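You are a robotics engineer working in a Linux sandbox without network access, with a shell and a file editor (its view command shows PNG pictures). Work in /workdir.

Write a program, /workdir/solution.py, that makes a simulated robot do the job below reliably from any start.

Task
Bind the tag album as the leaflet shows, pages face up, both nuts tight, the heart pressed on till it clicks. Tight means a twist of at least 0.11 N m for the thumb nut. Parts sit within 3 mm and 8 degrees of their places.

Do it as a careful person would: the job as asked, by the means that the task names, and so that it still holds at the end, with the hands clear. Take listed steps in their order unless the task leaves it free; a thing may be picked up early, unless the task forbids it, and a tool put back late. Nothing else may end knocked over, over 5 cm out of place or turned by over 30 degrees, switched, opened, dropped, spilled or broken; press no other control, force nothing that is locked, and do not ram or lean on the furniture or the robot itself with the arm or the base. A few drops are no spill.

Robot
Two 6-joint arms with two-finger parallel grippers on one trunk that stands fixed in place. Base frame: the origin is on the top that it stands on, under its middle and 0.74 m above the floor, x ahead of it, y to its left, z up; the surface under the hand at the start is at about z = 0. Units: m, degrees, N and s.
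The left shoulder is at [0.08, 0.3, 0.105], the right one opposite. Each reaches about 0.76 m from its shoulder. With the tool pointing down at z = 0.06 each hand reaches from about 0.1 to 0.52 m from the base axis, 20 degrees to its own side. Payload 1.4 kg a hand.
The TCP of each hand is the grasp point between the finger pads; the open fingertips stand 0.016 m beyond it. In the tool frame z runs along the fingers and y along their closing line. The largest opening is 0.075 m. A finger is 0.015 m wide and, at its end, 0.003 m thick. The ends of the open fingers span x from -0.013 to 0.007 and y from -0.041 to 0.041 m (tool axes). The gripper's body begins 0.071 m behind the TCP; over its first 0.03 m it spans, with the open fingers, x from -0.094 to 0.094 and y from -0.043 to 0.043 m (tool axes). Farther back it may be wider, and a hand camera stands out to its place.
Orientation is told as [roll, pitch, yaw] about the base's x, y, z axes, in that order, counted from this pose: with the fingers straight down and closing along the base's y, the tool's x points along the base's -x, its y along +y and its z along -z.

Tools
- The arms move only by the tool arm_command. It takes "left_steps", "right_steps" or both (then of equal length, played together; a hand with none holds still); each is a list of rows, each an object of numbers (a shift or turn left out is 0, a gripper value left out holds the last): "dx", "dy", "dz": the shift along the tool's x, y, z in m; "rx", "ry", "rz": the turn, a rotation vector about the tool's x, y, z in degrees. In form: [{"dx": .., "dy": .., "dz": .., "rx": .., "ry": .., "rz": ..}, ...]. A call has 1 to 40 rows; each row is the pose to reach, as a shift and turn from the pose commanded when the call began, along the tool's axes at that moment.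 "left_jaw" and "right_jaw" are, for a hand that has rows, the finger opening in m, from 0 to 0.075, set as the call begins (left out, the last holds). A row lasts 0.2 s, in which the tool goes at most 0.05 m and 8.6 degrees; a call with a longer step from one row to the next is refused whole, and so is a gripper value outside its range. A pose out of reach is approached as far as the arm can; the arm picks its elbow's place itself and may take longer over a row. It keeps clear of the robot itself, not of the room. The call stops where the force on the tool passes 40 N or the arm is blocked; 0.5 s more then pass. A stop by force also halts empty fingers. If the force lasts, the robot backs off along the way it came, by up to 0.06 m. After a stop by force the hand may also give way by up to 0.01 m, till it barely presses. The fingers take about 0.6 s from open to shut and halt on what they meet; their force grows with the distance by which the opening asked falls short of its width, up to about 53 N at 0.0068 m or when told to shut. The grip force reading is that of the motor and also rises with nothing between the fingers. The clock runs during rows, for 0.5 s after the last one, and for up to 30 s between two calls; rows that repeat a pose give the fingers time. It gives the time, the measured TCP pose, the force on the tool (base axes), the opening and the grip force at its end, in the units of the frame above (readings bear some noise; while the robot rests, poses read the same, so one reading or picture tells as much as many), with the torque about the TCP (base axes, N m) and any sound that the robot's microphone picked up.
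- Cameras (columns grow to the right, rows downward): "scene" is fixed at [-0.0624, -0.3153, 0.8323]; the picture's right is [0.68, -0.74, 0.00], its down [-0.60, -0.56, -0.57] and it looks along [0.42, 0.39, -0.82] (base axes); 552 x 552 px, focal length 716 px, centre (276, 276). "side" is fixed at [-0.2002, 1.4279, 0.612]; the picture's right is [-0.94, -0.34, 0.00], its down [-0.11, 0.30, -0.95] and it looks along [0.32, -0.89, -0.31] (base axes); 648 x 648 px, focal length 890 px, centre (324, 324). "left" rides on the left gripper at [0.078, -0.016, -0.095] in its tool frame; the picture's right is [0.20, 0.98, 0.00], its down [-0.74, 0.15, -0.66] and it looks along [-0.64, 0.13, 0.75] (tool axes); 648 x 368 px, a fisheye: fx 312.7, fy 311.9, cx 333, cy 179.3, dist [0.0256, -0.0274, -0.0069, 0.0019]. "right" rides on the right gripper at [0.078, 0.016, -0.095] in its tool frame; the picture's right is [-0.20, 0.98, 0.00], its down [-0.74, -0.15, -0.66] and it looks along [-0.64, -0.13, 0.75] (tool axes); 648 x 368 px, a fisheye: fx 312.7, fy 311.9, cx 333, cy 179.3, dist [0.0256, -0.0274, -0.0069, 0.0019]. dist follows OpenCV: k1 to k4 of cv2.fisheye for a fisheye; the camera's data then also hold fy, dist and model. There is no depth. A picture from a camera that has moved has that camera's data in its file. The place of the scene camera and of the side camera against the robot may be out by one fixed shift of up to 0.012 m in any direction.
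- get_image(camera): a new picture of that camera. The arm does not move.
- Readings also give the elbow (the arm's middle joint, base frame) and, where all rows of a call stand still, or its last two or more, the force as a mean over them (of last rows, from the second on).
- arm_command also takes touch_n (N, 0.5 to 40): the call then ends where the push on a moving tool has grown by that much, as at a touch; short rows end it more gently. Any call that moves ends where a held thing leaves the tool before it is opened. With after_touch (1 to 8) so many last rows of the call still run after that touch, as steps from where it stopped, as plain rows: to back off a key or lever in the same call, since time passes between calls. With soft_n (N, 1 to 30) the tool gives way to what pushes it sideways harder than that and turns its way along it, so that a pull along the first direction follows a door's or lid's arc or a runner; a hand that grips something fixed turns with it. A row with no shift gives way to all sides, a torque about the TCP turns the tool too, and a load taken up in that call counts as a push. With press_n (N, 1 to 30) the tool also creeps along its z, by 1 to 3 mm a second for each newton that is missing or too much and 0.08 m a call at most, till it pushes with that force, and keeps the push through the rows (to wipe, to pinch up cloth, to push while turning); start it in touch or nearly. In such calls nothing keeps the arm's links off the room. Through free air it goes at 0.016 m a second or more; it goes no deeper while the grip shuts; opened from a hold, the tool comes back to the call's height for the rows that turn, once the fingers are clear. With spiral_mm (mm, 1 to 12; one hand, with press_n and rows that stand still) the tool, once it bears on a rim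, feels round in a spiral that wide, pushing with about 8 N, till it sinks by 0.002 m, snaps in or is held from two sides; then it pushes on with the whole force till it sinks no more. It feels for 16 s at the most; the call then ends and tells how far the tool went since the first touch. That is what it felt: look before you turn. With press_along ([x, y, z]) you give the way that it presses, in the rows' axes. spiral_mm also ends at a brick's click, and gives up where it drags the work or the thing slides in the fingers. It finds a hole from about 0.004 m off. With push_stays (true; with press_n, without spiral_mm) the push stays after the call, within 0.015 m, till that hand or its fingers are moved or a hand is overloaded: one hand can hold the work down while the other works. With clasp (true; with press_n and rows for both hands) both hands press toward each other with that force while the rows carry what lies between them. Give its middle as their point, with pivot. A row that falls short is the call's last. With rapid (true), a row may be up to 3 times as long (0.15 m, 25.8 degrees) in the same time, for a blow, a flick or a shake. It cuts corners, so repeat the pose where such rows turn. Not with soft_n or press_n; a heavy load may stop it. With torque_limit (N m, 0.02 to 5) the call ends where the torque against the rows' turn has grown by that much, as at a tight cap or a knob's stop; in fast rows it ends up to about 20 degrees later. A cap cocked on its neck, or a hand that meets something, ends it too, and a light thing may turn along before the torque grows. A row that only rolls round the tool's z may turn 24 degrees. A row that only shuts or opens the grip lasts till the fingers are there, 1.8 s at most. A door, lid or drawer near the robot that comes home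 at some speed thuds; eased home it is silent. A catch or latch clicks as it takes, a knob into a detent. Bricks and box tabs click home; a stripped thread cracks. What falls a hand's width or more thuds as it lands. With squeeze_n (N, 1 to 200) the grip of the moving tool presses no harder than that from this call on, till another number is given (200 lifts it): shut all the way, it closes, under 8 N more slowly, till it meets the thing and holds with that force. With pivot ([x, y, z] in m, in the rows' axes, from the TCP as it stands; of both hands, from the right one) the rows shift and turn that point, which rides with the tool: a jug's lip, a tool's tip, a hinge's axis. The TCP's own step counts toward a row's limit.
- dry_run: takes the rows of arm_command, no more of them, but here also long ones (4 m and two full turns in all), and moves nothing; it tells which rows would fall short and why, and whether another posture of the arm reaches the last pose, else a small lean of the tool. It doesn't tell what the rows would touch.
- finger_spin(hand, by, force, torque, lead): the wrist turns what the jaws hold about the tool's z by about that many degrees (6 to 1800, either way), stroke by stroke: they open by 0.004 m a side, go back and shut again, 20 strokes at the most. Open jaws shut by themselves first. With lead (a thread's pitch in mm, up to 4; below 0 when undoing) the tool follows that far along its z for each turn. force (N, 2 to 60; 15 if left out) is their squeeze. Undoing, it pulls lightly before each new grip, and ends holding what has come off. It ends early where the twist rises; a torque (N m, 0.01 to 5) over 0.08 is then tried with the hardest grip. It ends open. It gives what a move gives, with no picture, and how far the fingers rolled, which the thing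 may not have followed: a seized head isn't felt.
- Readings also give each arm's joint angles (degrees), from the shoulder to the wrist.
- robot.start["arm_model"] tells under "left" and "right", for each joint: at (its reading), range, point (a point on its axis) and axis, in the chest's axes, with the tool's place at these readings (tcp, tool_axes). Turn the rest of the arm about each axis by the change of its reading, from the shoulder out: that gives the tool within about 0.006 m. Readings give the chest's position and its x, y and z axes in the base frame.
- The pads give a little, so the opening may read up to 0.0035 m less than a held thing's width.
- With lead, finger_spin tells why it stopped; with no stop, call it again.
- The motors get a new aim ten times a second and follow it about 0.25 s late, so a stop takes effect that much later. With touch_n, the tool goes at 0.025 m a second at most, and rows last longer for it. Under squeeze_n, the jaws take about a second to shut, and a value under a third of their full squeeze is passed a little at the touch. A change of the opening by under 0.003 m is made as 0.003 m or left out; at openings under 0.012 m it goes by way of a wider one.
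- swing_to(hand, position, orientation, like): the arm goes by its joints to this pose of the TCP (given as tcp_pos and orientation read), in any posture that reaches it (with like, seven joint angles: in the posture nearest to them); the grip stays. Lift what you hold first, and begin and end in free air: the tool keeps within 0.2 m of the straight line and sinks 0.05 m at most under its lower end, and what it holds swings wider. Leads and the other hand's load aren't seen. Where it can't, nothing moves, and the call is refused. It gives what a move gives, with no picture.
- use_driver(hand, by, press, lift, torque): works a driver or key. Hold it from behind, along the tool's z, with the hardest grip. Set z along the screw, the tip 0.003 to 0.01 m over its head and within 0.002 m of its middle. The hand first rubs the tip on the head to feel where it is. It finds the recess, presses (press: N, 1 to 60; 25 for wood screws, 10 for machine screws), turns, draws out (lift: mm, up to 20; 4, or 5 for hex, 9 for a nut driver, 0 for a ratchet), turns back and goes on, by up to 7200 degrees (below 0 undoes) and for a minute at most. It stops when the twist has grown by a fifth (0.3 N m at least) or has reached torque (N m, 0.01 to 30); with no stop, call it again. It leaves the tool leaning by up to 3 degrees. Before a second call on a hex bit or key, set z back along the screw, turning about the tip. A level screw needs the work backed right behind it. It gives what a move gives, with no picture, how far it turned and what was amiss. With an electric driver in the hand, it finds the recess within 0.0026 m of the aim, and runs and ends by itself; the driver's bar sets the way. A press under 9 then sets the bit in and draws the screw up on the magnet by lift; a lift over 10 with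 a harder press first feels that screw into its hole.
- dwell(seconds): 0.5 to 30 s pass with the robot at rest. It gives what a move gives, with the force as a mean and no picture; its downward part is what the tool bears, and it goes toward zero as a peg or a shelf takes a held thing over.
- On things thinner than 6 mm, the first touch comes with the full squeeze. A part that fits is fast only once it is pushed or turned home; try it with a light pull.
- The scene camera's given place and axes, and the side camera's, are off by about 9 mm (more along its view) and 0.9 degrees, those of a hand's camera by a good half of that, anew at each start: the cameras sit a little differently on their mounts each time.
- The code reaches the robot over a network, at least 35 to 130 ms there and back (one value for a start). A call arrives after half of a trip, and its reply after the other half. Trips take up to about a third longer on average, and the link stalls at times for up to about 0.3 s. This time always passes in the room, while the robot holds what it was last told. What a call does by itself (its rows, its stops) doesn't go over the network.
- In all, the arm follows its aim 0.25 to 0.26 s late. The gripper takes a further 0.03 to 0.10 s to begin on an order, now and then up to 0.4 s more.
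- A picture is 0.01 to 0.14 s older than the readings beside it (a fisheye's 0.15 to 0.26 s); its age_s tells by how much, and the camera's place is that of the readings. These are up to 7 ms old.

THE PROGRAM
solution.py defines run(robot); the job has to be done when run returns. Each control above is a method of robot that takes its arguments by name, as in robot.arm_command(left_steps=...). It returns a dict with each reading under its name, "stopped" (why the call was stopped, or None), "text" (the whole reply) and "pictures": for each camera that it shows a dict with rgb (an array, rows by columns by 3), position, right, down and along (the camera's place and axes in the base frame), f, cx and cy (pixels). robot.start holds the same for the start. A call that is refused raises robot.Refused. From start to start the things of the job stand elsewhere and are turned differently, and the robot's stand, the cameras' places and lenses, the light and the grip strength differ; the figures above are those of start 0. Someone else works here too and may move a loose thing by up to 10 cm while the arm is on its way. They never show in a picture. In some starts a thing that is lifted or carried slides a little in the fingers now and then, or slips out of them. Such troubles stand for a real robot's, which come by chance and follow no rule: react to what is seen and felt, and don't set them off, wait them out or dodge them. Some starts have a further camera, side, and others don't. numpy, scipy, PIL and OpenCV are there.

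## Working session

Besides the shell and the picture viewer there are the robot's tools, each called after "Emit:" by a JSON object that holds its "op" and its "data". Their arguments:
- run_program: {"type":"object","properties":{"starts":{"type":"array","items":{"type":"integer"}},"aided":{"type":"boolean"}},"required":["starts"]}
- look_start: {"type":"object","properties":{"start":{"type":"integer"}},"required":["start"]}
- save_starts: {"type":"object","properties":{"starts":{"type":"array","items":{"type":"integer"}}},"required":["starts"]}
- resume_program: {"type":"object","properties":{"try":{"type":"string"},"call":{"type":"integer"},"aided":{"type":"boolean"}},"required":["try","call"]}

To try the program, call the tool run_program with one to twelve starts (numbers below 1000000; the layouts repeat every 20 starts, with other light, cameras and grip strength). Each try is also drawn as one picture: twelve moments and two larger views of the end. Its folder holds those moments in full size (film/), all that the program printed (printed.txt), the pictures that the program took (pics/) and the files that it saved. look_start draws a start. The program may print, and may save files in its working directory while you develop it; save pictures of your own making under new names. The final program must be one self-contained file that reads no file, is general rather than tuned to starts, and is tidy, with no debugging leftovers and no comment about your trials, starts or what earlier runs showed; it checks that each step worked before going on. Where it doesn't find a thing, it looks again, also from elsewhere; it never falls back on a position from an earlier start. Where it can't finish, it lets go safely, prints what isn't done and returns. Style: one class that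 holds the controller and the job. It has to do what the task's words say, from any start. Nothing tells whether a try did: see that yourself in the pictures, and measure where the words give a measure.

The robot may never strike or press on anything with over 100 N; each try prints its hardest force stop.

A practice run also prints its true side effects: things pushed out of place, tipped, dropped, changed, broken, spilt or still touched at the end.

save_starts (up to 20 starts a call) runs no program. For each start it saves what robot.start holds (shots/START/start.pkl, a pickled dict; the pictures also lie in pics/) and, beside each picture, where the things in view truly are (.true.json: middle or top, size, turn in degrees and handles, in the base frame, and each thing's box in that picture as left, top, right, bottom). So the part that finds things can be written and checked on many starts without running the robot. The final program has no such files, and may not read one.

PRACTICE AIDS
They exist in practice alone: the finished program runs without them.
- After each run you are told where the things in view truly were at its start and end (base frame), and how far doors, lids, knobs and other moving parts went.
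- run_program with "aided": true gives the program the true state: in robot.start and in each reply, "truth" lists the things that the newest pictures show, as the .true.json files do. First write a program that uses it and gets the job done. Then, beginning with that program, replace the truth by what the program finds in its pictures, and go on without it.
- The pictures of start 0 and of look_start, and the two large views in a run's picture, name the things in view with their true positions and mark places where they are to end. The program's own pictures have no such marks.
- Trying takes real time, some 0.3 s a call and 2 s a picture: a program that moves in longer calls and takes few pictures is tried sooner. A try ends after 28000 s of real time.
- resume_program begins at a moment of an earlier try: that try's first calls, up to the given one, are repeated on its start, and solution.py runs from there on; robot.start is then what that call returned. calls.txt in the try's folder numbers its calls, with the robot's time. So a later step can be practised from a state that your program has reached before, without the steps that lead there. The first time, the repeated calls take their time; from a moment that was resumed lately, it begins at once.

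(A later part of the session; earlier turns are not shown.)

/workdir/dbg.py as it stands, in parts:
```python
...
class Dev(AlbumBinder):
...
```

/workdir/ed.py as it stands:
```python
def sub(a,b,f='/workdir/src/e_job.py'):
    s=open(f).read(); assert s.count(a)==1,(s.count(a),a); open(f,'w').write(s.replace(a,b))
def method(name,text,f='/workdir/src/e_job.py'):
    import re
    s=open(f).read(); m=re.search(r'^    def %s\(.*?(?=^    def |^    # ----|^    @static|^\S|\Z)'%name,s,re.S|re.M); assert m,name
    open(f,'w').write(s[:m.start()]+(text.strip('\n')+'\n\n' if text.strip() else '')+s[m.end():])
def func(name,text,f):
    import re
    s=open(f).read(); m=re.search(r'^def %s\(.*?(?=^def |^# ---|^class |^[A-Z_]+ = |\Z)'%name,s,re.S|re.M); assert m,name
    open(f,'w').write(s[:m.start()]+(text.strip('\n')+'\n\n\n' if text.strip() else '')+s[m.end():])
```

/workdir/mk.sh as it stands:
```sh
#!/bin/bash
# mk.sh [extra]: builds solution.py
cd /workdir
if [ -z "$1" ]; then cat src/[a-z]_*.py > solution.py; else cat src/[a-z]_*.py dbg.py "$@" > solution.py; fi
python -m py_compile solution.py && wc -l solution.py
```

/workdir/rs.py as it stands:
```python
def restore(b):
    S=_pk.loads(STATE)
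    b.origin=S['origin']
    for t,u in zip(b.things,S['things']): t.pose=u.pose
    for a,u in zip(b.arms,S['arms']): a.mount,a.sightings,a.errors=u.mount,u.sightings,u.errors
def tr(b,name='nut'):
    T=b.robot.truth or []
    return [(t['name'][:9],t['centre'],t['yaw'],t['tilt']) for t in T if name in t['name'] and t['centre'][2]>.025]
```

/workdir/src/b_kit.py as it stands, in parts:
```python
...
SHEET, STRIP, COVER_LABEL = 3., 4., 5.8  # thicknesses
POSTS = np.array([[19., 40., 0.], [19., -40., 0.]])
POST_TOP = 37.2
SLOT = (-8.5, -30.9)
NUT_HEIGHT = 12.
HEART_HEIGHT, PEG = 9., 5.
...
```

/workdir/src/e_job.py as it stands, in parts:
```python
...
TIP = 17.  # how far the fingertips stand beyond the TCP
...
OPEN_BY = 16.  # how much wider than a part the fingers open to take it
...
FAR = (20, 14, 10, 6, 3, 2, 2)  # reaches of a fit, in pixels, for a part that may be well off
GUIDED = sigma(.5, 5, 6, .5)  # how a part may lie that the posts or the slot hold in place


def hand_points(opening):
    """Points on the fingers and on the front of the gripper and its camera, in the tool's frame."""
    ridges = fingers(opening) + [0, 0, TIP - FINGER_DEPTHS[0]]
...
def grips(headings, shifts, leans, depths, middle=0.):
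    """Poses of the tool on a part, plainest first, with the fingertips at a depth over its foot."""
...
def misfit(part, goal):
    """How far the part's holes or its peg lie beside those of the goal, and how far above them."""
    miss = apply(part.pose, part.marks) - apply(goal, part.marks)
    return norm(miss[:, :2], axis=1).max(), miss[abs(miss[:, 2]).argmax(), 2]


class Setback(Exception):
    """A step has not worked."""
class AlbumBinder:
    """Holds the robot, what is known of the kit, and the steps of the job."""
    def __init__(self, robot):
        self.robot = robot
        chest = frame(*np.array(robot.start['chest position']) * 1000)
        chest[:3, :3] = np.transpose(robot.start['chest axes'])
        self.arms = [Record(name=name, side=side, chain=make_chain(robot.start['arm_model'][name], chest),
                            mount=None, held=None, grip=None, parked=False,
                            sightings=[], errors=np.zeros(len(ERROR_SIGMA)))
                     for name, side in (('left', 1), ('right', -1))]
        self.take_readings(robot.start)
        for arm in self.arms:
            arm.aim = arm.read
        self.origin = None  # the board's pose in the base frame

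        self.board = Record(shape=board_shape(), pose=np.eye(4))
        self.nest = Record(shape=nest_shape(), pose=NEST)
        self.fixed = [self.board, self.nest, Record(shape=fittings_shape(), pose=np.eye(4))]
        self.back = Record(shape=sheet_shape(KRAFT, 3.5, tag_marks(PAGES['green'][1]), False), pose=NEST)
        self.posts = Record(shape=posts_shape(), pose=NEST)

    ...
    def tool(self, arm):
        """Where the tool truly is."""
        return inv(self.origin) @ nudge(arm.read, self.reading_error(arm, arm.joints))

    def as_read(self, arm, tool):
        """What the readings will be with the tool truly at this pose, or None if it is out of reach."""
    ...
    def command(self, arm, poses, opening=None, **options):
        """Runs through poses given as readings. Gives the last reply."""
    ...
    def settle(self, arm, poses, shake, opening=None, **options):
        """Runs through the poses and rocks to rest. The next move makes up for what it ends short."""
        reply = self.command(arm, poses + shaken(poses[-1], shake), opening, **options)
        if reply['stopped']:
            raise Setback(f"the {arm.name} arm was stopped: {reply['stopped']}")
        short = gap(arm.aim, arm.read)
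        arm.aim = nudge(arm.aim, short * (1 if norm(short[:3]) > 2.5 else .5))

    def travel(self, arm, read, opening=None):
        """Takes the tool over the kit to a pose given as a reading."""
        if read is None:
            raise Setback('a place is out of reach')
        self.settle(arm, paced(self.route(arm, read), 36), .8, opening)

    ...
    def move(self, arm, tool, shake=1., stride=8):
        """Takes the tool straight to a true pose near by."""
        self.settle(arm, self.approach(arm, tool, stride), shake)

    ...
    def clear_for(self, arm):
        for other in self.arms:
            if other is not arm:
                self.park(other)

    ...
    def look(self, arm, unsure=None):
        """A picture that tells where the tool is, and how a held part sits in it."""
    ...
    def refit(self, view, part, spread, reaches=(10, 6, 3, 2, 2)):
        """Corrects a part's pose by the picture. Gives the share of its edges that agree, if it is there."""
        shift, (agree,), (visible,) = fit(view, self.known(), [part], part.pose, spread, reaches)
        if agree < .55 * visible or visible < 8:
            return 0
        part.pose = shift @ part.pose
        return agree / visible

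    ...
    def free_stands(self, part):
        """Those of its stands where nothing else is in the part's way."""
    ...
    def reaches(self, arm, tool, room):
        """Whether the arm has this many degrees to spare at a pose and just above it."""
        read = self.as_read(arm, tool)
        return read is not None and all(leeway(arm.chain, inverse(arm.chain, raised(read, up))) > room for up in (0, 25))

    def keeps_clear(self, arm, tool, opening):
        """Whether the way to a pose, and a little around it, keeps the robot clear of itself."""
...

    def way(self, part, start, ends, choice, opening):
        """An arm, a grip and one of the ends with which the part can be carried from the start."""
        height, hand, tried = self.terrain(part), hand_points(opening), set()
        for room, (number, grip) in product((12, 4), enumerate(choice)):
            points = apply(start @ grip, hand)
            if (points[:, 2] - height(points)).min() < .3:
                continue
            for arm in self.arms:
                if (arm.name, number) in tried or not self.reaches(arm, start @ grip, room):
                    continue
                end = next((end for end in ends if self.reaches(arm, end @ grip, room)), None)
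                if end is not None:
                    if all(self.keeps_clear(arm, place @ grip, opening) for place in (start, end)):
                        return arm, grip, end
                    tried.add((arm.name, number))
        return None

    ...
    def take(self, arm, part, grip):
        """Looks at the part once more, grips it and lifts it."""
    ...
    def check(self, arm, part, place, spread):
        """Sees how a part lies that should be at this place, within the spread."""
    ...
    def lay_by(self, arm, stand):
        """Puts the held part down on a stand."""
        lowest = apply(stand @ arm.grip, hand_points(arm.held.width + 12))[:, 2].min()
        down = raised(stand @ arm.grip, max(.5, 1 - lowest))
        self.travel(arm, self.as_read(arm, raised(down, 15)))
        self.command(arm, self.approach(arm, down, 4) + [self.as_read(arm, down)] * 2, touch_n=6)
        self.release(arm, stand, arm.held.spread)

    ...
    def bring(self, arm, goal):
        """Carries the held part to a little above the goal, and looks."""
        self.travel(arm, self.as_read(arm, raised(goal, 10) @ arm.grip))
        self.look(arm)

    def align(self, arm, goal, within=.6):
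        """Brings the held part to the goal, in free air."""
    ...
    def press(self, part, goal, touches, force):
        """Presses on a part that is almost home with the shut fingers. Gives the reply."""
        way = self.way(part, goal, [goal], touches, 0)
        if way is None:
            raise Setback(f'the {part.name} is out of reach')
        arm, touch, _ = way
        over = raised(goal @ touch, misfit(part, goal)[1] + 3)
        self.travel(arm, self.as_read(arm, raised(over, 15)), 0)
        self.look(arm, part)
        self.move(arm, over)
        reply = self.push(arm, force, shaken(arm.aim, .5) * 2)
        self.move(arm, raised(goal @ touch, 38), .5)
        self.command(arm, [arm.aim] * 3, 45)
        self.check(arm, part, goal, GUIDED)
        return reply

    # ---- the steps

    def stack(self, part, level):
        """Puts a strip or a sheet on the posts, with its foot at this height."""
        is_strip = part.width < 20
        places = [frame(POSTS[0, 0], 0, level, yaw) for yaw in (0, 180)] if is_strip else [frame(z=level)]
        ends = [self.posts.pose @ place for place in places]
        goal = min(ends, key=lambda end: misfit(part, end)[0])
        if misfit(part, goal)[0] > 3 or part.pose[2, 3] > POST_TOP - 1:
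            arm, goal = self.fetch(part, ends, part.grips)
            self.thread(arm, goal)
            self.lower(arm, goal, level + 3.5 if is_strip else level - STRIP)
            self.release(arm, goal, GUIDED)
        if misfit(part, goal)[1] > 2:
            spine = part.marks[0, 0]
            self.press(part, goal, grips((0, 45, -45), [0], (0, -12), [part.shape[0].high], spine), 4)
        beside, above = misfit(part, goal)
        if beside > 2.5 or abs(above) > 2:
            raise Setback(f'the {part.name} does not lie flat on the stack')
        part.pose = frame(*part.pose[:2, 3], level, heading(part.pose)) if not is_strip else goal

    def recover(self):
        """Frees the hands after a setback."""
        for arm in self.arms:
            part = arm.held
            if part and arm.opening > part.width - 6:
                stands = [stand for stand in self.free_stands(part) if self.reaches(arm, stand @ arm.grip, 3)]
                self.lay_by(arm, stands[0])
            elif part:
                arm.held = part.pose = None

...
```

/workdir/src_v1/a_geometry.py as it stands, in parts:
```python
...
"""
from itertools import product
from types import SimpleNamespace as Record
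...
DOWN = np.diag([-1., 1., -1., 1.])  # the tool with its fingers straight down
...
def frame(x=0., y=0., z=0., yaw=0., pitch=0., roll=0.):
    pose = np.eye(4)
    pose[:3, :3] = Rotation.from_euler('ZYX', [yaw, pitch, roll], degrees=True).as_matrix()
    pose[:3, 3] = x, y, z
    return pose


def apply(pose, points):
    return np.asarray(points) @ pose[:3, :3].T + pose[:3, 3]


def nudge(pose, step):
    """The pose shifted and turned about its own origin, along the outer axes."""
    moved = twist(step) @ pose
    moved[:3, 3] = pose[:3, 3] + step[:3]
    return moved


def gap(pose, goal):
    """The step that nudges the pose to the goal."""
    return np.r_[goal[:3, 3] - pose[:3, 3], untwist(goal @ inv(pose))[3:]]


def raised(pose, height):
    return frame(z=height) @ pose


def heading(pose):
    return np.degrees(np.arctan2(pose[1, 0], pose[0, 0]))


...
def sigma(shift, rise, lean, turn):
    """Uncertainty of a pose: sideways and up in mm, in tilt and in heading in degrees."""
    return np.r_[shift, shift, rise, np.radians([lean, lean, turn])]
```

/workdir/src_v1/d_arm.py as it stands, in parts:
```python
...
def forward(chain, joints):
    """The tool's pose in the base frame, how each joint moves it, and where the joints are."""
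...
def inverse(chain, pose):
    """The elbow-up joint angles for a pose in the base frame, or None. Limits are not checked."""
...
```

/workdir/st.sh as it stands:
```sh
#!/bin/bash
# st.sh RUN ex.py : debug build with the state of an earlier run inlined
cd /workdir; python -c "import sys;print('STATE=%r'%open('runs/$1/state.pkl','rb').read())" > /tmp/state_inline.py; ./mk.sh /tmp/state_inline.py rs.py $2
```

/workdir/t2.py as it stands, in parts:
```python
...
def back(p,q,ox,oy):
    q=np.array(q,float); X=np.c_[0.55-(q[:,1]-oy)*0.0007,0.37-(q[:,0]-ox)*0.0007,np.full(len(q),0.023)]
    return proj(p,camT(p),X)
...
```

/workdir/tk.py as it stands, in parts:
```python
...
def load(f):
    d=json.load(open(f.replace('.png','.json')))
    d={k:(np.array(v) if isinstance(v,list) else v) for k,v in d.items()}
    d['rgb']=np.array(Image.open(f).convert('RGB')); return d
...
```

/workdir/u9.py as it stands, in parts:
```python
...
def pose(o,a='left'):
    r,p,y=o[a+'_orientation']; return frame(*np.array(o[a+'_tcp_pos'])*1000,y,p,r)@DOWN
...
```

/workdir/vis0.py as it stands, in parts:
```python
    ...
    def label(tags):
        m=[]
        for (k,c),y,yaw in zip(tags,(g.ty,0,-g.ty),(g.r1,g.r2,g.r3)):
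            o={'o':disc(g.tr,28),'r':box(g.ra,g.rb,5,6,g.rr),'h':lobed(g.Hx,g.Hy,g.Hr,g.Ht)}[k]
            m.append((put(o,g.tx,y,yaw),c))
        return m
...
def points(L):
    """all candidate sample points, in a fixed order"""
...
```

Emit:
{"op": "resume_program", "data": {"try": "014_start0", "call": 278, "aided": true}}

```text
start 0: the program ran to its end; ended at 674 s after 0 calls; force stops 0; side effects: none; picture: runs/021_start0/film.png
truly, at the start (base frame, m): spine strip middle [0.307, -0.045, 0.021], turned 0.0 degrees; album page middle [0.377, 0.27, 0.022], turned -90.0 degrees; spine strip middle [0.307, -0.091, 0.021], turned 0.0 degrees; album page middle [0.277, 0.27, 0.022], turned -90.0 degrees; spine strip middle [0.307, -0.137, 0.021], turned 0.0 degrees; album page middle [0.472, 0.27, 0.022], turned -90.0 degrees; spine strip middle [0.307, -0.183, 0.021], turned 0.0 degrees; album front cover middle [0.467, -0.125, 0.023], turned -90.0 degrees; thumb nut middle [0.415, -0.004, 0.017], turned -146.0 degrees; thumb nut middle [0.505, 0.083, 0.017], turned 89.0 degrees; heart brad middle [0.417, 0.07, 0.018], turned 41.0 degrees; folded teal t-shirt middle [0.332, -0.334, 0.03], turned -89.0 degrees; folded teal t-shirt middle [0.338, -0.329, 0.01], turned -91.0 degrees; yellow t-shirt middle [0.364, 0.483, 0.037], its own corners (two of the hem, then the upper outer ends) [[0.378, 0.434, 0.005], [0.318, 0.452, 0.006], [0.277, 0.481, 0.005], [0.377, 0.518, 0.006]], the middle of its top edge [0.318, 0.465, 0.051], 18% lying open; t-shirt basket middle [0.352, 0.48, 0.033], turned 0.0 degrees; album kit board middle [0.372, 0.07, 0.01], turned -90.0 degrees
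truly, at the end (base frame, m): spine strip middle [0.357, 0.07, 0.015], turned -90.0 degrees; album page middle [0.338, 0.07, 0.021], turned -90.0 degrees; spine strip middle [0.356, 0.069, 0.022], turned -91.0 degrees; album page middle [0.337, 0.07, 0.027], turned -90.0 degrees; spine strip middle [0.356, 0.069, 0.029], turned 90.0 degrees; album page middle [0.337, 0.07, 0.034], turned -90.0 degrees; spine strip middle [0.356, 0.07, 0.036], turned 90.0 degrees; album front cover middle [0.338, 0.07, 0.042], turned -90.0 degrees; thumb nut middle [0.415, -0.004, 0.017], turned -146.0 degrees; thumb nut middle [0.505, 0.083, 0.017], turned 89.0 degrees; heart brad middle [0.417, 0.07, 0.018], turned 41.0 degrees; folded teal t-shirt middle [0.332, -0.334, 0.03], turned -89.0 degrees; folded teal t-shirt middle [0.338, -0.329, 0.01], turned -91.0 degrees; yellow t-shirt middle [0.364, 0.483, 0.037], its own corners (two of the hem, then the upper outer ends) [[0.378, 0.434, 0.005], [0.318, 0.452, 0.006], [0.277, 0.481, 0.005], [0.377, 0.518, 0.006]], the middle of its top edge [0.318, 0.465, 0.051], 18% lying open; t-shirt basket middle [0.352, 0.48, 0.033], turned 0.0 degrees; album back cover middle [0.337, 0.07, 0.029], turned -90.0 degrees
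TAKE 0 thumb nut left grip [ 0.  0. 20.] [0. 0. 0.]
Traceback (most recent call last):
  File "solution.py", line 1245, in run
    try: main(b)
         ~~~~^^^
  File "solution.py", line 1267, in main
    b.take(arm,nut,nut.grips[6])
    ~~~~~~^^^^^^^^^^^^^^^^^^^^^^
  File "solution.py", line 1232, in take
    super().take(arm,part,grip); print('  held: opening %.1f grip'%arm.opening,arm.grip[:3,3],Rotation.from_matrix((arm.grip@DOWN)[:3,:3]).as_euler('ZYX',degrees=True))
    ~~~~~~~~~~~~^^^^^^^^^^^^^^^
  File "solution.py", line 1028, in take
    self.travel(arm, self.as_read(arm, raised(part.pose @ grip, 25)), part.width + OPEN_BY)
    ~~~~~~~~~~~^^^^^^^^^^^^^^^^^^^^^^^^^^^^^^^^^^^^^^^^^^^^^^^^^^^^^^^^^^^^^^^^^^^^^^^^^^^^
  File "solution.py", line 797, in travel
    raise Setback('a place is out of reach')
<run_path>.Setback: a place is out of reach

cpu 0.477722549 t 0
```

```bash
cd /workdir; cat runs/021_start0/printed.txt | cut -c1-250
```

```text
TAKE 0 thumb nut left grip [ 0.  0. 20.] [0. 0. 0.]
Traceback (most recent call last):
  File "solution.py", line 1245, in run
    try: main(b)
         ~~~~^^^
  File "solution.py", line 1267, in main
    b.take(arm,nut,nut.grips[6])
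    ~~~~~~^^^^^^^^^^^^^^^^^^^^^^
  File "solution.py", line 1232, in take
    super().take(arm,part,grip); print('  held: opening %.1f grip'%arm.opening,arm.grip[:3,3],Rotation.from_matrix((arm.grip@DOWN)[:3,:3]).as_euler('ZYX',degrees=True))
    ~~~~~~~~~~~~^^^^^^^^^^^^^^^
  File "solution.py", line 1028, in take
    self.travel(arm, self.as_read(arm, raised(part.pose @ grip, 25)), part.width + OPEN_BY)
    ~~~~~~~~~~~^^^^^^^^^^^^^^^^^^^^^^^^^^^^^^^^^^^^^^^^^^^^^^^^^^^^^^^^^^^^^^^^^^^^^^^^^^^^
  File "solution.py", line 797, in travel
    raise Setback('a place is out of reach')
<run_path>.Setback: a place is out of reach

cpu 0.477722549 t 0
```

```bash
cd /workdir; sed -i 's/nut.grips\[6\]/nut.grips[9]/' ex6.py; ./st.sh 014_start0 ex6.py
```

```text
1294 solution.py
```

Emit:
{"op": "resume_program", "data": {"try": "014_start0", "call": 278, "aided": true}}

```text
start 0: the program ran to its end; ended at 1001 s after 107 calls; force stops 0; side effects: album nut is still touched; picture: runs/022_start0/film.png
truly, at the start (base frame, m): spine strip middle [0.307, -0.045, 0.021], turned 0.0 degrees; album page middle [0.377, 0.27, 0.022], turned -90.0 degrees; spine strip middle [0.307, -0.091, 0.021], turned 0.0 degrees; album page middle [0.277, 0.27, 0.022], turned -90.0 degrees; spine strip middle [0.307, -0.137, 0.021], turned 0.0 degrees; album page middle [0.472, 0.27, 0.022], turned -90.0 degrees; spine strip middle [0.307, -0.183, 0.021], turned 0.0 degrees; album front cover middle [0.467, -0.125, 0.023], turned -90.0 degrees; thumb nut middle [0.415, -0.004, 0.017], turned -146.0 degrees; thumb nut middle [0.505, 0.083, 0.017], turned 89.0 degrees; heart brad middle [0.417, 0.07, 0.018], turned 41.0 degrees; folded teal t-shirt middle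 [0.332, -0.334, 0.03], turned -89.0 degrees; folded teal t-shirt middle [0.338, -0.329, 0.01], turned -91.0 degrees; yellow t-shirt middle [0.364, 0.483, 0.037], its own corners (two of the hem, then the upper outer ends) [[0.378, 0.434, 0.005], [0.318, 0.452, 0.006], [0.277, 0.481, 0.005], [0.377, 0.518, 0.006]], the middle of its top edge [0.318, 0.465, 0.051], 18% lying open; t-shirt basket middle [0.352, 0.48, 0.033], turned 0.0 degrees; album kit board middle [0.372, 0.07, 0.01], turned -90.0 degrees
truly, at the end (base frame, m): album page middle [0.338, 0.07, 0.021], turned -90.0 degrees; spine strip middle [0.357, 0.069, 0.022], turned -91.0 degrees; album page middle [0.337, 0.07, 0.028], turned -90.0 degrees; spine strip middle [0.356, 0.069, 0.029], turned 90.0 degrees; album page middle [0.338, 0.07, 0.035], turned -90.0 degrees; spine strip middle [0.357, 0.069, 0.036], turned 90.0 degrees; album front cover middle [0.338, 0.069, 0.043], turned -90.0 degrees; thumb nut middle [0.415, -0.004, 0.017], turned -146.0 degrees; thumb nut middle [0.357, 0.03, 0.047], turned -86.0 degrees; heart brad middle [0.417, 0.07, 0.018], turned 41.0 degrees; album back cover middle [0.338, 0.07, 0.03], turned -90.0 degrees; album kit board middle [0.372, 0.07, 0.01], turned -90.0 degrees; folded teal t-shirt middle [0.332, -0.334, 0.03], turned -89.0 degrees; folded teal t-shirt middle [0.338, -0.329, 0.01], turned -91.0 degrees; album leaflet middle [0.638, 0.053, 0.133], turned -91.0 degrees
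26.6
    held [('thumb nut', [0.356, 0.03, 0.049], -5.0, 0)] [('album bac', [0.337, 0.07, 0.029], -90.0, 0)]
    back [-0.3   0.39  0.76] nut [-16.22 -42.41  36.28] 0.80 [('thumb nut', [0.356, 0.03, 0.049], -5.0, 0)]
5 stroke None h -158 tool [-15.76 -39.33  58.82] F [-1.4, 0.7, 1.3] T [-0.11, -0.04, 0.08] open 18.9 t 849.1
    held [('thumb nut', [0.357, 0.03, 0.049], 123.0, 0)] [('album bac', [0.337, 0.07, 0.029], -90.0, 0)]
    back [-0.15 -0.11 -0.48] nut [-16.55 -42.66  35.87] 0.84 [('thumb nut', [0.356, 0.03, 0.049], 123.0, 0)]
6 stroke None h -158 tool [-15.17 -39.6   59.03] F [2.1, -1.8, 2.0] T [-0.05, 0.01, 0.04] open 18.9 t 871.8
    held [('thumb nut', [0.356, 0.03, 0.048], -99.0, 0)] [('album bac', [0.337, 0.07, 0.029], -90.0, 0)]
    back [-0.27 -1.06 -1.12] nut [-16.3  -42.85  35.38] 0.76 [('thumb nut', [0.356, 0.03, 0.048], -99.0, 0)]
7 stroke None h -158 tool [-15.16 -39.29  57.91] F [1.2, -1.5, 1.2] T [0.03, 0.02, 0.03] open 18.9 t 894.4
    held [('thumb nut', [0.356, 0.03, 0.047], 36.0, 0)] [('album bac', [0.337, 0.07, 0.029], -90.0, 0)]
    back [-0.38 -0.81  0.35] nut [-16.51 -42.91  35.36] 0.73 [('thumb nut', [0.356, 0.03, 0.047], 36.0, 0)]
8 stroke None h -157 tool [-15.87 -39.06  55.41] F [0.6, -0.3, 0.7] T [-0.08, -0.01, 0.09] open 19.2 t 917.1
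    held [('thumb nut', [0.356, 0.03, 0.047], -81.0, 0)] [('album bac', [0.337, 0.07, 0.029], -91.0, 0)]
    back [-0.48  0.64  0.47] nut [-17.01 -42.96  34.63] 0.77 [('thumb nut', [0.356, 0.03, 0.047], -81.0, 0)]
9 stroke None h -157 tool [-16.21 -39.47  56.2 ] F [2.9, -2.7, 0.5] T [0.01, 0.09, 0.07] open 19.2 t 939.9
    held [('thumb nut', [0.356, 0.03, 0.047], -83.0, 0)] [('album bac', [0.337, 0.07, 0.029], -91.0, 0)]
    back [-0.63 -0.18  0.6 ] nut [-16.9  -42.83  33.91] 0.78 [('thumb nut', [0.356, 0.03, 0.047], -83.0, 0)]
10 stroke None h -158 tool [-16.32 -39.55  54.97] F [1.0, -2.1, 1.4] T [-0.06, -0.04, 0.05] open 18.9 t 962.9
    held [('thumb nut', [0.356, 0.03, 0.047], -85.0, 0)] [('album bac', [0.337, 0.07, 0.029], -91.0, 0)]
    back [-0.01  0.12  0.41] nut [-17.02 -42.98  34.24] 0.70 [('thumb nut', [0.356, 0.03, 0.047], -85.0, 0)]
11 stroke None h -158 tool [-16.11 -39.29  54.65] F [-0.6, -0.6, 0.6] T [-0.01, -0.02, 0.08] open 18.9 t 985.7
    held [('thumb nut', [0.356, 0.03, 0.047], -86.0, 0)] [('album bac', [0.337, 0.07, 0.029], -91.0, 0)]
    back [ 0.06 -1.11 -0.14] nut [-17.15 -42.92  34.19] 0.75 [('thumb nut', [0.356, 0.03, 0.047], -86.0, 0)]
cpu 15.992720942 t 1001.2
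```

```bash
cd /workdir; cat runs/022_start0/printed.txt | cut -c1-250
```

```text
TAKE 0 thumb nut left grip [ 0.  0. 20.] [90.  0.  0.]
  held: opening 19.2 grip [-0.05  0.09 19.86] [90.09 -0.22 -0.19]
on [-16.19 -40.28  37.23] [('thumb nut', [0.356, 0.03, 0.053], 74.0, 0)]
0 stroke None h -157 tool [-15.14 -38.71  55.92] F [0.1, -2.2, 2.0] T [-0.04, 0.01, 0.06] open 19.2 t 731.8
    held [('thumb nut', [0.356, 0.03, 0.052], -157.0, 0)] [('album bac', [0.337, 0.07, 0.029], -90.0, 0)]
    back [-0.76 -0.53  2.02] nut [-16.36 -40.94  37.53] 0.73 [('thumb nut', [0.356, 0.03, 0.052], -157.0, 0)]
    back [-0.33 -1.07 -0.75] nut [-16.16 -41.12  37.72] 0.84 [('thumb nut', [0.356, 0.03, 0.052], -157.0, 0)]
1 stroke None h -158 tool [-16.01 -38.95  59.2 ] F [2.5, -3.6, 1.5] T [0.0, 0.06, 0.06] open 19.2 t 758.3
    held [('thumb nut', [0.356, 0.03, 0.051], -31.0, 0)] [('album bac', [0.337, 0.07, 0.029], -90.0, 0)]
    back [ 0.05 -0.88  1.08] nut [-16.38 -41.64  37.03] 0.77 [('thumb nut', [0.356, 0.03, 0.051], -31.0, 0)]
2 stroke None h -157 tool [-15.89 -39.04  57.78] F [0.9, -2.4, 1.5] T [-0.04, -0.01, 0.06] open 18.9 t 780.9
    held [('thumb nut', [0.356, 0.03, 0.051], 98.0, 0)] [('album bac', [0.337, 0.07, 0.029], -90.0, 0)]
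    back [-0.04 -0.08 -0.85] nut [-16.47 -41.92  36.81] 0.79 [('thumb nut', [0.356, 0.03, 0.051], 98.0, 0)]
3 stroke None h -158 tool [-16.22 -39.15  58.71] F [0.1, 0.8, 0.3] T [-0.01, -0.05, 0.01] open 18.9 t 804.0
    held [('thumb nut', [0.356, 0.03, 0.05], -132.0, 0)] [('album bac', [0.337, 0.07, 0.029], -90.0, 0)]
    back [-0.05  0.33  0.49] nut [-16.72 -42.14  36.89] 0.73 [('thumb nut', [0.356, 0.03, 0.05], -132.0, 0)]
4 stroke None h -158 tool [-15.23 -39.11  59.22] F [0.8, -1.5, 1.9] T [-0.08, -0.02, 0.08] open 18.9 t 826.6
    held [('thumb nut', [0.356, 0.03, 0.049], -5.0, 0)] [('album bac', [0.337, 0.07, 0.029], -90.0, 0)]
    back [-0.3   0.39  0.76] nut [-16.22 -42.41  36.28] 0.80 [('thumb nut', [0.356, 0.03, 0.049], -5.0, 0)]
5 stroke None h -158 tool [-15.76 -39.33  58.82] F [-1.4, 0.7, 1.3] T [-0.11, -0.04, 0.08] open 18.9 t 849.1
    held [('thumb nut', [0.357, 0.03, 0.049], 123.0, 0)] [('album bac', [0.337, 0.07, 0.029], -90.0, 0)]
    back [-0.15 -0.11 -0.48] nut [-16.55 -42.66  35.87] 0.84 [('thumb nut', [0.356, 0.03, 0.049], 123.0, 0)]
6 stroke None h -158 tool [-15.17 -39.6   59.03] F [2.1, -1.8, 2.0] T [-0.05, 0.01, 0.04] open 18.9 t 871.8
    held [('thumb nut', [0.356, 0.03, 0.048], -99.0, 0)] [('album bac', [0.337, 0.07, 0.029], -90.0, 0)]
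    back [-0.27 -1.06 -1.12] nut [-16.3  -42.85  35.38] 0.76 [('thumb nut', [0.356, 0.03, 0.048], -99.0, 0)]
7 stroke None h -158 tool [-15.16 -39.29  57.91] F [1.2, -1.5, 1.2] T [0.03, 0.02, 0.03] open 18.9 t 894.4
    held [('thumb nut', [0.356, 0.03, 0.047], 36.0, 0)] [('album bac', [0.337, 0.07, 0.029], -90.0, 0)]
    back [-0.38 -0.81  0.35] nut [-16.51 -42.91  35.36] 0.73 [('thumb nut', [0.356, 0.03, 0.047], 36.0, 0)]
8 stroke None h -157 tool [-15.87 -39.06  55.41] F [0.6, -0.3, 0.7] T [-0.08, -0.01, 0.09] open 19.2 t 917.1
    held [('thumb nut', [0.356, 0.03, 0.047], -81.0, 0)] [('album bac', [0.337, 0.07, 0.029], -91.0, 0)]
    back [-0.48  0.64  0.47] nut [-17.01 -42.96  34.63] 0.77 [('thumb nut', [0.356, 0.03, 0.047], -81.0, 0)]
9 stroke None h -157 tool [-16.21 -39.47  56.2 ] F [2.9, -2.7, 0.5] T [0.01, 0.09, 0.07] open 19.2 t 939.9
    held [('thumb nut', [0.356, 0.03, 0.047], -83.0, 0)] [('album bac', [0.337, 0.07, 0.029], -91.0, 0)]
    back [-0.63 -0.18  0.6 ] nut [-16.9  -42.83  33.91] 0.78 [('thumb nut', [0.356, 0.03, 0.047], -83.0, 0)]
10 stroke None h -158 tool [-16.32 -39.55  54.97] F [1.0, -2.1, 1.4] T [-0.06, -0.04, 0.05] open 18.9 t 962.9
    held [('thumb nut', [0.356, 0.03, 0.047], -85.0, 0)] [('album bac', [0.337, 0.07, 0.029], -91.0, 0)]
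    back [-0.01  0.12  0.41] nut [-17.02 -42.98  34.24] 0.70 [('thumb nut', [0.356, 0.03, 0.047], -85.0, 0)]
11 stroke None h -158 tool [-16.11 -39.29  54.65] F [-0.6, -0.6, 0.6] T [-0.01, -0.02, 0.08] open 18.9 t 985.7
    held [('thumb nut', [0.356, 0.03, 0.047], -86.0, 0)] [('album bac', [0.337, 0.07, 0.029], -91.0, 0)]
    back [ 0.06 -1.11 -0.14] nut [-17.15 -42.92  34.19] 0.75 [('thumb nut', [0.356, 0.03, 0.047], -86.0, 0)]
cpu 15.992720942 t 1001.2
```

```bash
cd /workdir; cat > ex7.py <<'E'
VERBOSE=False
def main(b):
    restore(b)
    nut=b.nuts[0]; post=apply(b.posts.pose,POSTS[1]); nut.pose=frame(*post[:2],30)
    arm=b.arms[0]; H0,H1=75,-158
    at=lambda h,z: frame(*post[:2],z,h)@DOWN
    b.command(arm,[arm.aim]*3,34)
    h=75
    for sq in (10,15,20,30,40,200):
        b.move(arm,at(h,55),.8); b.look(arm,nut); b.move(arm,at(h,55),.8); b.look(arm,nut)
        r=b.command(arm,[arm.aim]*7,0,squeeze_n=sq)
        print('SQ',sq,'grip',r['left_grasp_force'],'open',arm.opening,'T',r['left_wrist_torque'],'tool',b.tool(arm)[:3,3])
        start=arm.aim; o=[]
        for a in (2,4,6,9,12,16,22,30):
            r=b.command(arm,[nudge(start,np.r_[0,0,0,0,0,-np.radians(a)])])
            o.append('%d:%.1f/%.2f'%(a,heading(start@inv(arm.read)),r['left_wrist_torque'][2]))
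        b.look(arm,nut); print('   ',' '.join(o),r['left_grasp_force'],tr(b),tr(b,'back'))
        b.command(arm,[arm.aim]*3,34); h-=30
        b.look(arm,nut); print('    open',tr(b),tr(b,'back'))
    b.move(arm,at(h,90),.8)
E
./st.sh 022_start0 ex7.py; tail -1 runs/022_start0/calls.txt
```

```text
1276 solution.py
385 1001.2 s arm_command
```

Emit:
{"op": "resume_program", "data": {"try": "022_start0", "call": 385, "aided": true}}

```text
start 0: the program ran to its end; ended at 1123 s after 98 calls; force stops 0; side effects: none; picture: runs/023_start0/film.png
truly, at the start (base frame, m): spine strip middle [0.307, -0.045, 0.021], turned 0.0 degrees; album page middle [0.377, 0.27, 0.022], turned -90.0 degrees; spine strip middle [0.307, -0.091, 0.021], turned 0.0 degrees; album page middle [0.277, 0.27, 0.022], turned -90.0 degrees; spine strip middle [0.307, -0.137, 0.021], turned 0.0 degrees; album page middle [0.472, 0.27, 0.022], turned -90.0 degrees; spine strip middle [0.307, -0.183, 0.021], turned 0.0 degrees; album front cover middle [0.467, -0.125, 0.023], turned -90.0 degrees; thumb nut middle [0.415, -0.004, 0.017], turned -146.0 degrees; thumb nut middle [0.505, 0.083, 0.017], turned 89.0 degrees; heart brad middle [0.417, 0.07, 0.018], turned 41.0 degrees; folded teal t-shirt middle [0.332, -0.334, 0.03], turned -89.0 degrees; folded teal t-shirt middle [0.338, -0.329, 0.01], turned -91.0 degrees; yellow t-shirt middle [0.364, 0.483, 0.037], its own corners (two of the hem, then the upper outer ends) [[0.378, 0.434, 0.005], [0.318, 0.452, 0.006], [0.277, 0.481, 0.005], [0.377, 0.518, 0.006]], the middle of its top edge [0.318, 0.465, 0.051], 18% lying open; t-shirt basket middle [0.352, 0.48, 0.033], turned 0.0 degrees; album kit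 board middle [0.372, 0.07, 0.01], turned -90.0 degrees
truly, at the end (base frame, m): album page middle [0.337, 0.07, 0.021], turned -90.0 degrees; album page middle [0.337, 0.07, 0.028], turned -90.0 degrees; album page middle [0.337, 0.07, 0.035], turned -91.0 degrees; album front cover middle [0.338, 0.07, 0.043], turned -91.0 degrees; thumb nut middle [0.415, -0.004, 0.017], turned -146.0 degrees; thumb nut middle [0.356, 0.03, 0.047], turned -113.0 degrees; heart brad middle [0.417, 0.07, 0.018], turned 41.0 degrees; album back cover middle [0.337, 0.07, 0.029], turned -91.0 degrees; album kit board middle [0.372, 0.07, 0.01], turned -90.0 degrees; folded teal t-shirt middle [0.332, -0.334, 0.03], turned -89.0 degrees; folded teal t-shirt middle [0.338, -0.329, 0.01], turned -91.0 degrees; album leaflet middle [0.638, 0.053, 0.133], turned -91.0 degrees
SQ 10 grip 12.2 open 18.9 T [-0.06, -0.03, -0.05] tool [-15.86 -40.71  55.83]
    2:1.7/0.09 4:3.4/0.13 6:5.7/0.10 9:8.7/0.08 12:11.7/0.14 16:15.3/0.12 22:21.6/0.09 30:29.9/0.12 10.1 [('thumb nut', [0.356, 0.03, 0.047], -87.0, 0)] [('album bac', [0.337, 0.07, 0.029], -91.0, 0)]
    open [('thumb nut', [0.356, 0.03, 0.047], -87.0, 0)] [('album bac', [0.337, 0.07, 0.029], -91.0, 0)]
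SQ 15 grip 12.9 open 19.2 T [-0.09, -0.02, 0.06] tool [-16.34 -40.12  54.46]
    2:1.6/0.08 4:3.3/0.07 6:5.3/0.06 9:8.0/0.08 12:11.4/0.08 16:15.1/0.13 22:21.0/0.06 30:28.8/0.07 11.9 [('thumb nut', [0.356, 0.03, 0.047], -87.0, 0)] [('album bac', [0.337, 0.07, 0.029], -91.0, 0)]
    open [('thumb nut', [0.356, 0.03, 0.047], -87.0, 0)] [('album bac', [0.337, 0.07, 0.029], -91.0, 0)]
SQ 20 grip 16.2 open 18.9 T [0.01, -0.01, -0.02] tool [-16.6  -40.77  55.18]
    2:1.0/0.12 4:3.1/0.11 6:4.6/0.14 9:7.8/0.17 12:10.8/0.11 16:15.0/0.00 22:21.1/0.11 30:28.8/0.15 15.1 [('thumb nut', [0.356, 0.03, 0.047], -88.0, 0)] [('album bac', [0.337, 0.07, 0.029], -91.0, 0)]
    open [('thumb nut', [0.356, 0.03, 0.047], -88.0, 0)] [('album bac', [0.337, 0.07, 0.029], -90.0, 0)]
SQ 30 grip 26.0 open 18.599999999999998 T [0.01, -0.04, 0.01] tool [-15.91 -40.34  54.69]
    2:0.7/0.14 4:2.3/0.14 6:4.8/0.10 9:7.9/0.17 12:10.5/0.11 16:14.8/0.15 22:20.3/0.20 30:28.1/0.17 27.4 [('thumb nut', [0.356, 0.03, 0.047], -93.0, 0)] [('album bac', [0.337, 0.07, 0.029], -91.0, 0)]
    open [('thumb nut', [0.356, 0.03, 0.047], -93.0, 0)] [('album bac', [0.337, 0.07, 0.029], -90.0, 0)]
SQ 40 grip 36.9 open 18.9 T [0.06, -0.03, -0.01] tool [-15.96 -40.33  55.7 ]
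    2:0.6/0.17 4:2.0/0.15 6:4.0/0.15 9:7.2/0.15 12:10.8/0.10 16:14.3/0.15 22:20.1/0.28 30:28.1/0.27 35.1 [('thumb nut', [0.356, 0.03, 0.047], -99.0, 0)] [('album bac', [0.337, 0.07, 0.029], -91.0, 0)]
    open [('thumb nut', [0.356, 0.03, 0.047], -99.0, 0)] [('album bac', [0.337, 0.07, 0.029], -91.0, 0)]
SQ 200 grip 52.8 open 18.4 T [0.04, 0.0, 0.03] tool [-16.41 -41.4   56.12]
    2:0.5/0.20 4:1.9/0.30 6:3.6/0.24 9:6.6/0.26 12:9.6/0.24 16:14.0/0.22 22:19.3/0.40 30:27.3/0.40 53.0 [('thumb nut', [0.356, 0.03, 0.047], -113.0, 0)] [('album bac', [0.337, 0.07, 0.029], -91.0, 0)]
    open [('thumb nut', [0.356, 0.03, 0.047], -113.0, 0)] [('album bac', [0.337, 0.07, 0.029], -91.0, 0)]
cpu 6.180595582 t 1122.8
```

```bash
cd /workdir; cat runs/023_start0/printed.txt | cut -c1-290
```

```text
SQ 10 grip 12.2 open 18.9 T [-0.06, -0.03, -0.05] tool [-15.86 -40.71  55.83]
    2:1.7/0.09 4:3.4/0.13 6:5.7/0.10 9:8.7/0.08 12:11.7/0.14 16:15.3/0.12 22:21.6/0.09 30:29.9/0.12 10.1 [('thumb nut', [0.356, 0.03, 0.047], -87.0, 0)] [('album bac', [0.337, 0.07, 0.029], -91.0, 0)]
    open [('thumb nut', [0.356, 0.03, 0.047], -87.0, 0)] [('album bac', [0.337, 0.07, 0.029], -91.0, 0)]
SQ 15 grip 12.9 open 19.2 T [-0.09, -0.02, 0.06] tool [-16.34 -40.12  54.46]
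    2:1.6/0.08 4:3.3/0.07 6:5.3/0.06 9:8.0/0.08 12:11.4/0.08 16:15.1/0.13 22:21.0/0.06 30:28.8/0.07 11.9 [('thumb nut', [0.356, 0.03, 0.047], -87.0, 0)] [('album bac', [0.337, 0.07, 0.029], -91.0, 0)]
    open [('thumb nut', [0.356, 0.03, 0.047], -87.0, 0)] [('album bac', [0.337, 0.07, 0.029], -91.0, 0)]
SQ 20 grip 16.2 open 18.9 T [0.01, -0.01, -0.02] tool [-16.6  -40.77  55.18]
    2:1.0/0.12 4:3.1/0.11 6:4.6/0.14 9:7.8/0.17 12:10.8/0.11 16:15.0/0.00 22:21.1/0.11 30:28.8/0.15 15.1 [('thumb nut', [0.356, 0.03, 0.047], -88.0, 0)] [('album bac', [0.337, 0.07, 0.029], -91.0, 0)]
    open [('thumb nut', [0.356, 0.03, 0.047], -88.0, 0)] [('album bac', [0.337, 0.07, 0.029], -90.0, 0)]
SQ 30 grip 26.0 open 18.599999999999998 T [0.01, -0.04, 0.01] tool [-15.91 -40.34  54.69]
    2:0.7/0.14 4:2.3/0.14 6:4.8/0.10 9:7.9/0.17 12:10.5/0.11 16:14.8/0.15 22:20.3/0.20 30:28.1/0.17 27.4 [('thumb nut', [0.356, 0.03, 0.047], -93.0, 0)] [('album bac', [0.337, 0.07, 0.029], -91.0, 0)]
    open [('thumb nut', [0.356, 0.03, 0.047], -93.0, 0)] [('album bac', [0.337, 0.07, 0.029], -90.0, 0)]
SQ 40 grip 36.9 open 18.9 T [0.06, -0.03, -0.01] tool [-15.96 -40.33  55.7 ]
    2:0.6/0.17 4:2.0/0.15 6:4.0/0.15 9:7.2/0.15 12:10.8/0.10 16:14.3/0.15 22:20.1/0.28 30:28.1/0.27 35.1 [('thumb nut', [0.356, 0.03, 0.047], -99.0, 0)] [('album bac', [0.337, 0.07, 0.029], -91.0, 0)]
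    open [('thumb nut', [0.356, 0.03, 0.047], -99.0, 0)] [('album bac', [0.337, 0.07, 0.029], -91.0, 0)]
SQ 200 grip 52.8 open 18.4 T [0.04, 0.0, 0.03] tool [-16.41 -41.4   56.12]
    2:0.5/0.20 4:1.9/0.30 6:3.6/0.24 9:6.6/0.26 12:9.6/0.24 16:14.0/0.22 22:19.3/0.40 30:27.3/0.40 53.0 [('thumb nut', [0.356, 0.03, 0.047], -113.0, 0)] [('album bac', [0.337, 0.07, 0.029], -91.0, 0)]
    open [('thumb nut', [0.356, 0.03, 0.047], -113.0, 0)] [('album bac', [0.337, 0.07, 0.029], -91.0, 0)]
cpu 6.180595582 t 1122.8
```

```bash
cd /workdir; python - <<'E'
import pickle,glob
seen=set()
for f in sorted(glob.glob('runs/0*/calls.pkl')):
    for n,k,kw,o in pickle.load(open(f,'rb')):
        if k=='dry_run':
            t=o['text'][:60]
            if t not in seen and len(seen)<6: seen.add(t); print(f,n,repr(o['text'][:700]),[k for k in o])
E
```

```text
runs/013_start0/calls.pkl 12 'every row is in reach' ['stopped', 'text', 'every row is in reach', 'truth']
runs/014_start4/calls.pkl 138 "left hand would fall short: row 13 (row 13: the arm would meet the robot's body; short by 0.007 m and 0.0 degrees; another posture of the arm reaches the last pose)" ['stopped', 'text', 'left hand would fall short', 'truth']
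runs/014_start4/calls.pkl 142 "left hand would fall short: row 11, 12, 13, 14 (row 11: the arm would meet the robot's body; short by 0.042 m and 0.0 degrees; no clear posture reaches the last pose from here; it does with the tool turned by [0.0, 15.0, 0.0] degrees about the base axes)" ['stopped', 'text', 'left hand would fall short', 'truth']
runs/014_start4/calls.pkl 150 "left hand would fall short: row 5, 6, 7, 11, 12, 13, 14 (row 5: the arm would meet the robot's body; short by 0.006 m and 6.0 degrees; no clear posture reaches the last pose from here; it does with the tool turned by [0.0, 14.0, -7.0] degrees about the base axes)" ['stopped', 'text', 'left hand would fall short', 'truth']
runs/014_start4/calls.pkl 192 "left hand would fall short: row 3, 4, 5, 6, 7, 8, 9, 11, 12, 13, 14 (row 3: the arm would meet the robot's body; short by 0.011 m and 20.0 degrees; no clear posture reaches the last pose from here; it does with the tool turned by [-15.0, 0.0, 0.0] degrees about the base axes)" ['stopped', 'text', 'left hand would fall short', 'truth']
runs/014_start4/calls.pkl 193 "left hand would fall short: row 3, 4, 5, 6, 7, 8, 9, 10, 11, 12, 13, 14 (row 3: the arm would meet the robot's body; short by 0.013 m and 22.0 degrees; no clear posture reaches the last pose from here; it does with the tool turned by [-11.0, 11.0, 0.0] degrees about the base axes)" ['stopped', 'text', 'left hand would fall short', 'truth']
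```

```bash
cd /workdir; python - <<'E'
from ed import *
sub("from itertools import product","from itertools import groupby, product",'src/a_geometry.py')
sub("POST_TOP = 37.2\n","POST_TOP = 37.2\nSTACK_TOP = 30.5  # where the nuts bear on the front cover\n",'src/b_kit.py')
sub("""GUIDED = sigma(.5, 5, 6, .5)  # how a part may lie that the posts or the slot hold in place
""","""GUIDED = sigma(.5, 5, 6, .5)  # how a part may lie that the posts or the slot hold in place
THREADED = sigma(.15, 5, .5, .01)  # and a nut on its post
TIGHT = .2  # N m beyond the joints' friction; 0.11 is asked for
JOINT_LAG = np.radians([.2, .35, .3, .3, .15, .1])  # by which friction holds moving joints back
""")
sub("""    def way(self, part, start, ends, choice, opening):
        \"\"\"An arm, a grip and one of the ends with which the part can be carried from the start.\"\"\"
""","""    def sweep(self, arm, seat):
        \"\"\"The longest run of headings, clockwise, through which the arm can roll the tool over a nut's seat.\"\"\"
        def tool(yaw):
            return seat @ frame(z=24, yaw=yaw) @ DOWN

        outward = apply(self.origin, seat[:3, 3]) - arm.chain.points[0]
        middle = np.degrees(np.arctan2(outward[1], outward[0])) - heading(self.origin)
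        runs = groupby(middle - 7.5 * np.arange(-15, 16), lambda yaw: self.reaches(arm, tool(yaw), 2))
        run = max((list(yaws) for reached, yaws in runs if reached), key=len, default=[])
        while run and not all(self.keeps_clear(arm, tool(yaw), 36) for yaw in (run[0], run[len(run) // 2], run[-1])):
            run = run[2:-2]
        return np.array(run)

    def way(self, part, start, ends, choice, opening, arms):
        \"\"\"An arm, a grip and one of the ends with which the part can be carried from the start.\"\"\"
""")
sub("""            for arm in self.arms:
                if (arm.name, number) in tried""","""            for arm in arms:
                if (arm.name, number) in tried""")
method('fetch','''
    def fetch(self, part, ends, choice, arms):
        """Takes the part with a grip that suits one of the ends, by way of a stand if need be."""
        opening = part.width + OPEN_BY
        way = self.way(part, part.pose, ends, choice, opening, arms)
        if way is None:
            for stand in self.free_stands(part):
                detour = (self.way(part, stand, ends, choice, opening, arms)
                          and self.way(part, part.pose, [stand], part.grips, opening, self.arms))
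                if detour:
                    self.take(detour[0], part, detour[1])
                    self.lay_by(detour[0], stand)
                    way = self.way(part, part.pose, ends, choice, opening, arms)
                    break
        if way is None:
            raise Setback(f'the {part.name} is out of reach')
        arm, grip, goal = way
        self.take(arm, part, grip)
        return arm, goal
''')
sub("way = self.way(part, goal, [goal], touches, 0)","way = self.way(part, goal, [goal], touches, 0, self.arms)")
sub("arm, goal = self.fetch(part, ends, part.grips)","arm, goal = self.fetch(part, ends, part.grips, self.arms)")
sub("""    # ---- the steps
""",'''    def roll(self, arm, seat, headings, heights):
        """Rows that roll the tool over a nut's seat, each ahead by what the joints' friction holds back."""
        reads = [self.as_read(arm, seat @ frame(z=z, yaw=yaw) @ DOWN) for yaw, z in zip(headings, heights)]
        joints = np.array([inverse(arm.chain, read) for read in reads])
        ahead = JOINT_LAG * np.tanh(np.gradient(np.degrees(joints), axis=0) / .15)
        return [nudge(read, forward(arm.chain, at)[1] @ step) for read, at, step in zip(reads, joints, ahead)]

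    def straddle(self, arm, nut, seat, yaw):
        """Brings the open fingers round a nut on its post, with their tips above the cover's label."""
        for attempt in range(6):
            view, before = self.look(arm, nut), nut.pose
            nut.pose = seat @ frame(z=(inv(seat) @ before)[2, 3])
            if not self.refit(view, nut, THREADED, (8, 5, 3, 2, 2)):
                nut.pose = None
                raise Setback('the thumb nut has come off its post')
            tool = seat @ frame(z=TIP + max(nut.pose[2, 3] - seat[2, 3] + 4, COVER_LABEL + 1.5), yaw=yaw) @ DOWN
            miss = gap(self.tool(arm), tool)
            if norm(miss[:2]) < 1.3 + .1 * attempt and abs(miss[2]) < 1.1 + .1 * attempt:
                return
            self.move(arm, tool, .8)
        raise Setback('the fingers do not come to rest round the thumb nut')

    def stroke(self, arm, nut, seat, headings):
        """Turns the gripped nut, lets go and rolls back. Tells whether the twist rose to tight."""
        height = self.tool(arm)[2, 3] - seat[2, 3]
        rows = self.roll(arm, seat, headings, height - np.linspace(1.5, 2.5, len(headings)))
        reply = self.command(arm, rows, torque_limit=TIGHT)
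        print('STROKE', reply['stopped'], reply[arm.name + '_wrist_torque'], arm.opening, nut.pose[:3, 3], self.tool(arm)[:3, 3], heading(self.tool(arm) @ DOWN))
        arm.held = None
        self.command(arm, [arm.aim] * 3, nut.width + 14)
        if reply['stopped']:
            return True
        hop = 3 * np.sin(np.linspace(.1, np.pi, len(headings))) ** .3
        self.settle(arm, self.roll(arm, seat, headings[::-1], height + hop), .8)
        return False

    # ---- the steps
''')
sub("""    def recover(self):""",'''    def fasten(self, nut, post):
        """Sets a nut on a post and screws it down till it is tight."""
        seat = frame(*apply(self.posts.pose, post)[:2], STACK_TOP)
        sweeps = {arm.name: self.sweep(arm, seat) for arm in self.arms}
        arms = sorted(self.arms, key=lambda arm: -len(sweeps[arm.name]))
        arms = [arm for arm in arms if len(sweeps[arm.name]) > max(6, .6 * len(sweeps[arms[0].name]))]
        if not arms:
            raise Setback('the post is out of reach')
        if misfit(nut, seat)[0] < 3:
            arm, headings = arms[0], sweeps[arms[0].name]
            self.clear_for(arm)
            self.travel(arm, self.as_read(arm, nut.pose @ frame(z=45, yaw=headings[0]) @ DOWN), nut.width + 14)
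        else:
            arm, _ = self.fetch(nut, [seat @ frame(yaw=yaw) for yaw in (0, 90, -90, 180)], nut.grips[:12], arms)
            headings = sweeps[arm.name]
            arm.grip = frame(yaw=headings[0] - heading(arm.grip @ DOWN)) @ arm.grip  # the nut is round
            hover = raised(seat, POST_TOP + 2 - STACK_TOP)
            self.bring(arm, hover)
            self.align(arm, hover, .4)
            self.move(arm, raised(hover, -6) @ arm.grip, .5, 2)
            self.look(arm)
            self.stroke(arm, nut, seat, headings)
        for _ in range(450 // len(headings)):
            self.straddle(arm, nut, seat, headings[0])
            height = misfit(nut, seat)[1]
            self.command(arm, [arm.aim] * 6, 0, squeeze_n=np.interp(height, (1.5, 4.5), (55, 12)))
            if self.stroke(arm, nut, seat, headings):
                break
        self.move(arm, raised(self.tool(arm), 35), .5, 12)
        self.check(arm, nut, seat, THREADED)

    def recover(self):''')
E
cat > ex8.py <<'E'
VERBOSE=False
_st=AlbumBinder.stroke
def stroke(b,arm,*a):
    print('     before',tr(b),tr(b,'back'))
    return _st(b,arm,*a)
Dev.stroke=stroke
def main(b):
    restore(b)
    for nut,post in zip(sorted(b.nuts,key=lambda n:-n.pose[1,3]),POSTS):
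        b.fasten(nut,post); print('END',nut.pose[:3,3],tr(b),b.robot.t)
E
./st.sh 014_start0 ex8.py
```

```text
1351 solution.py
```

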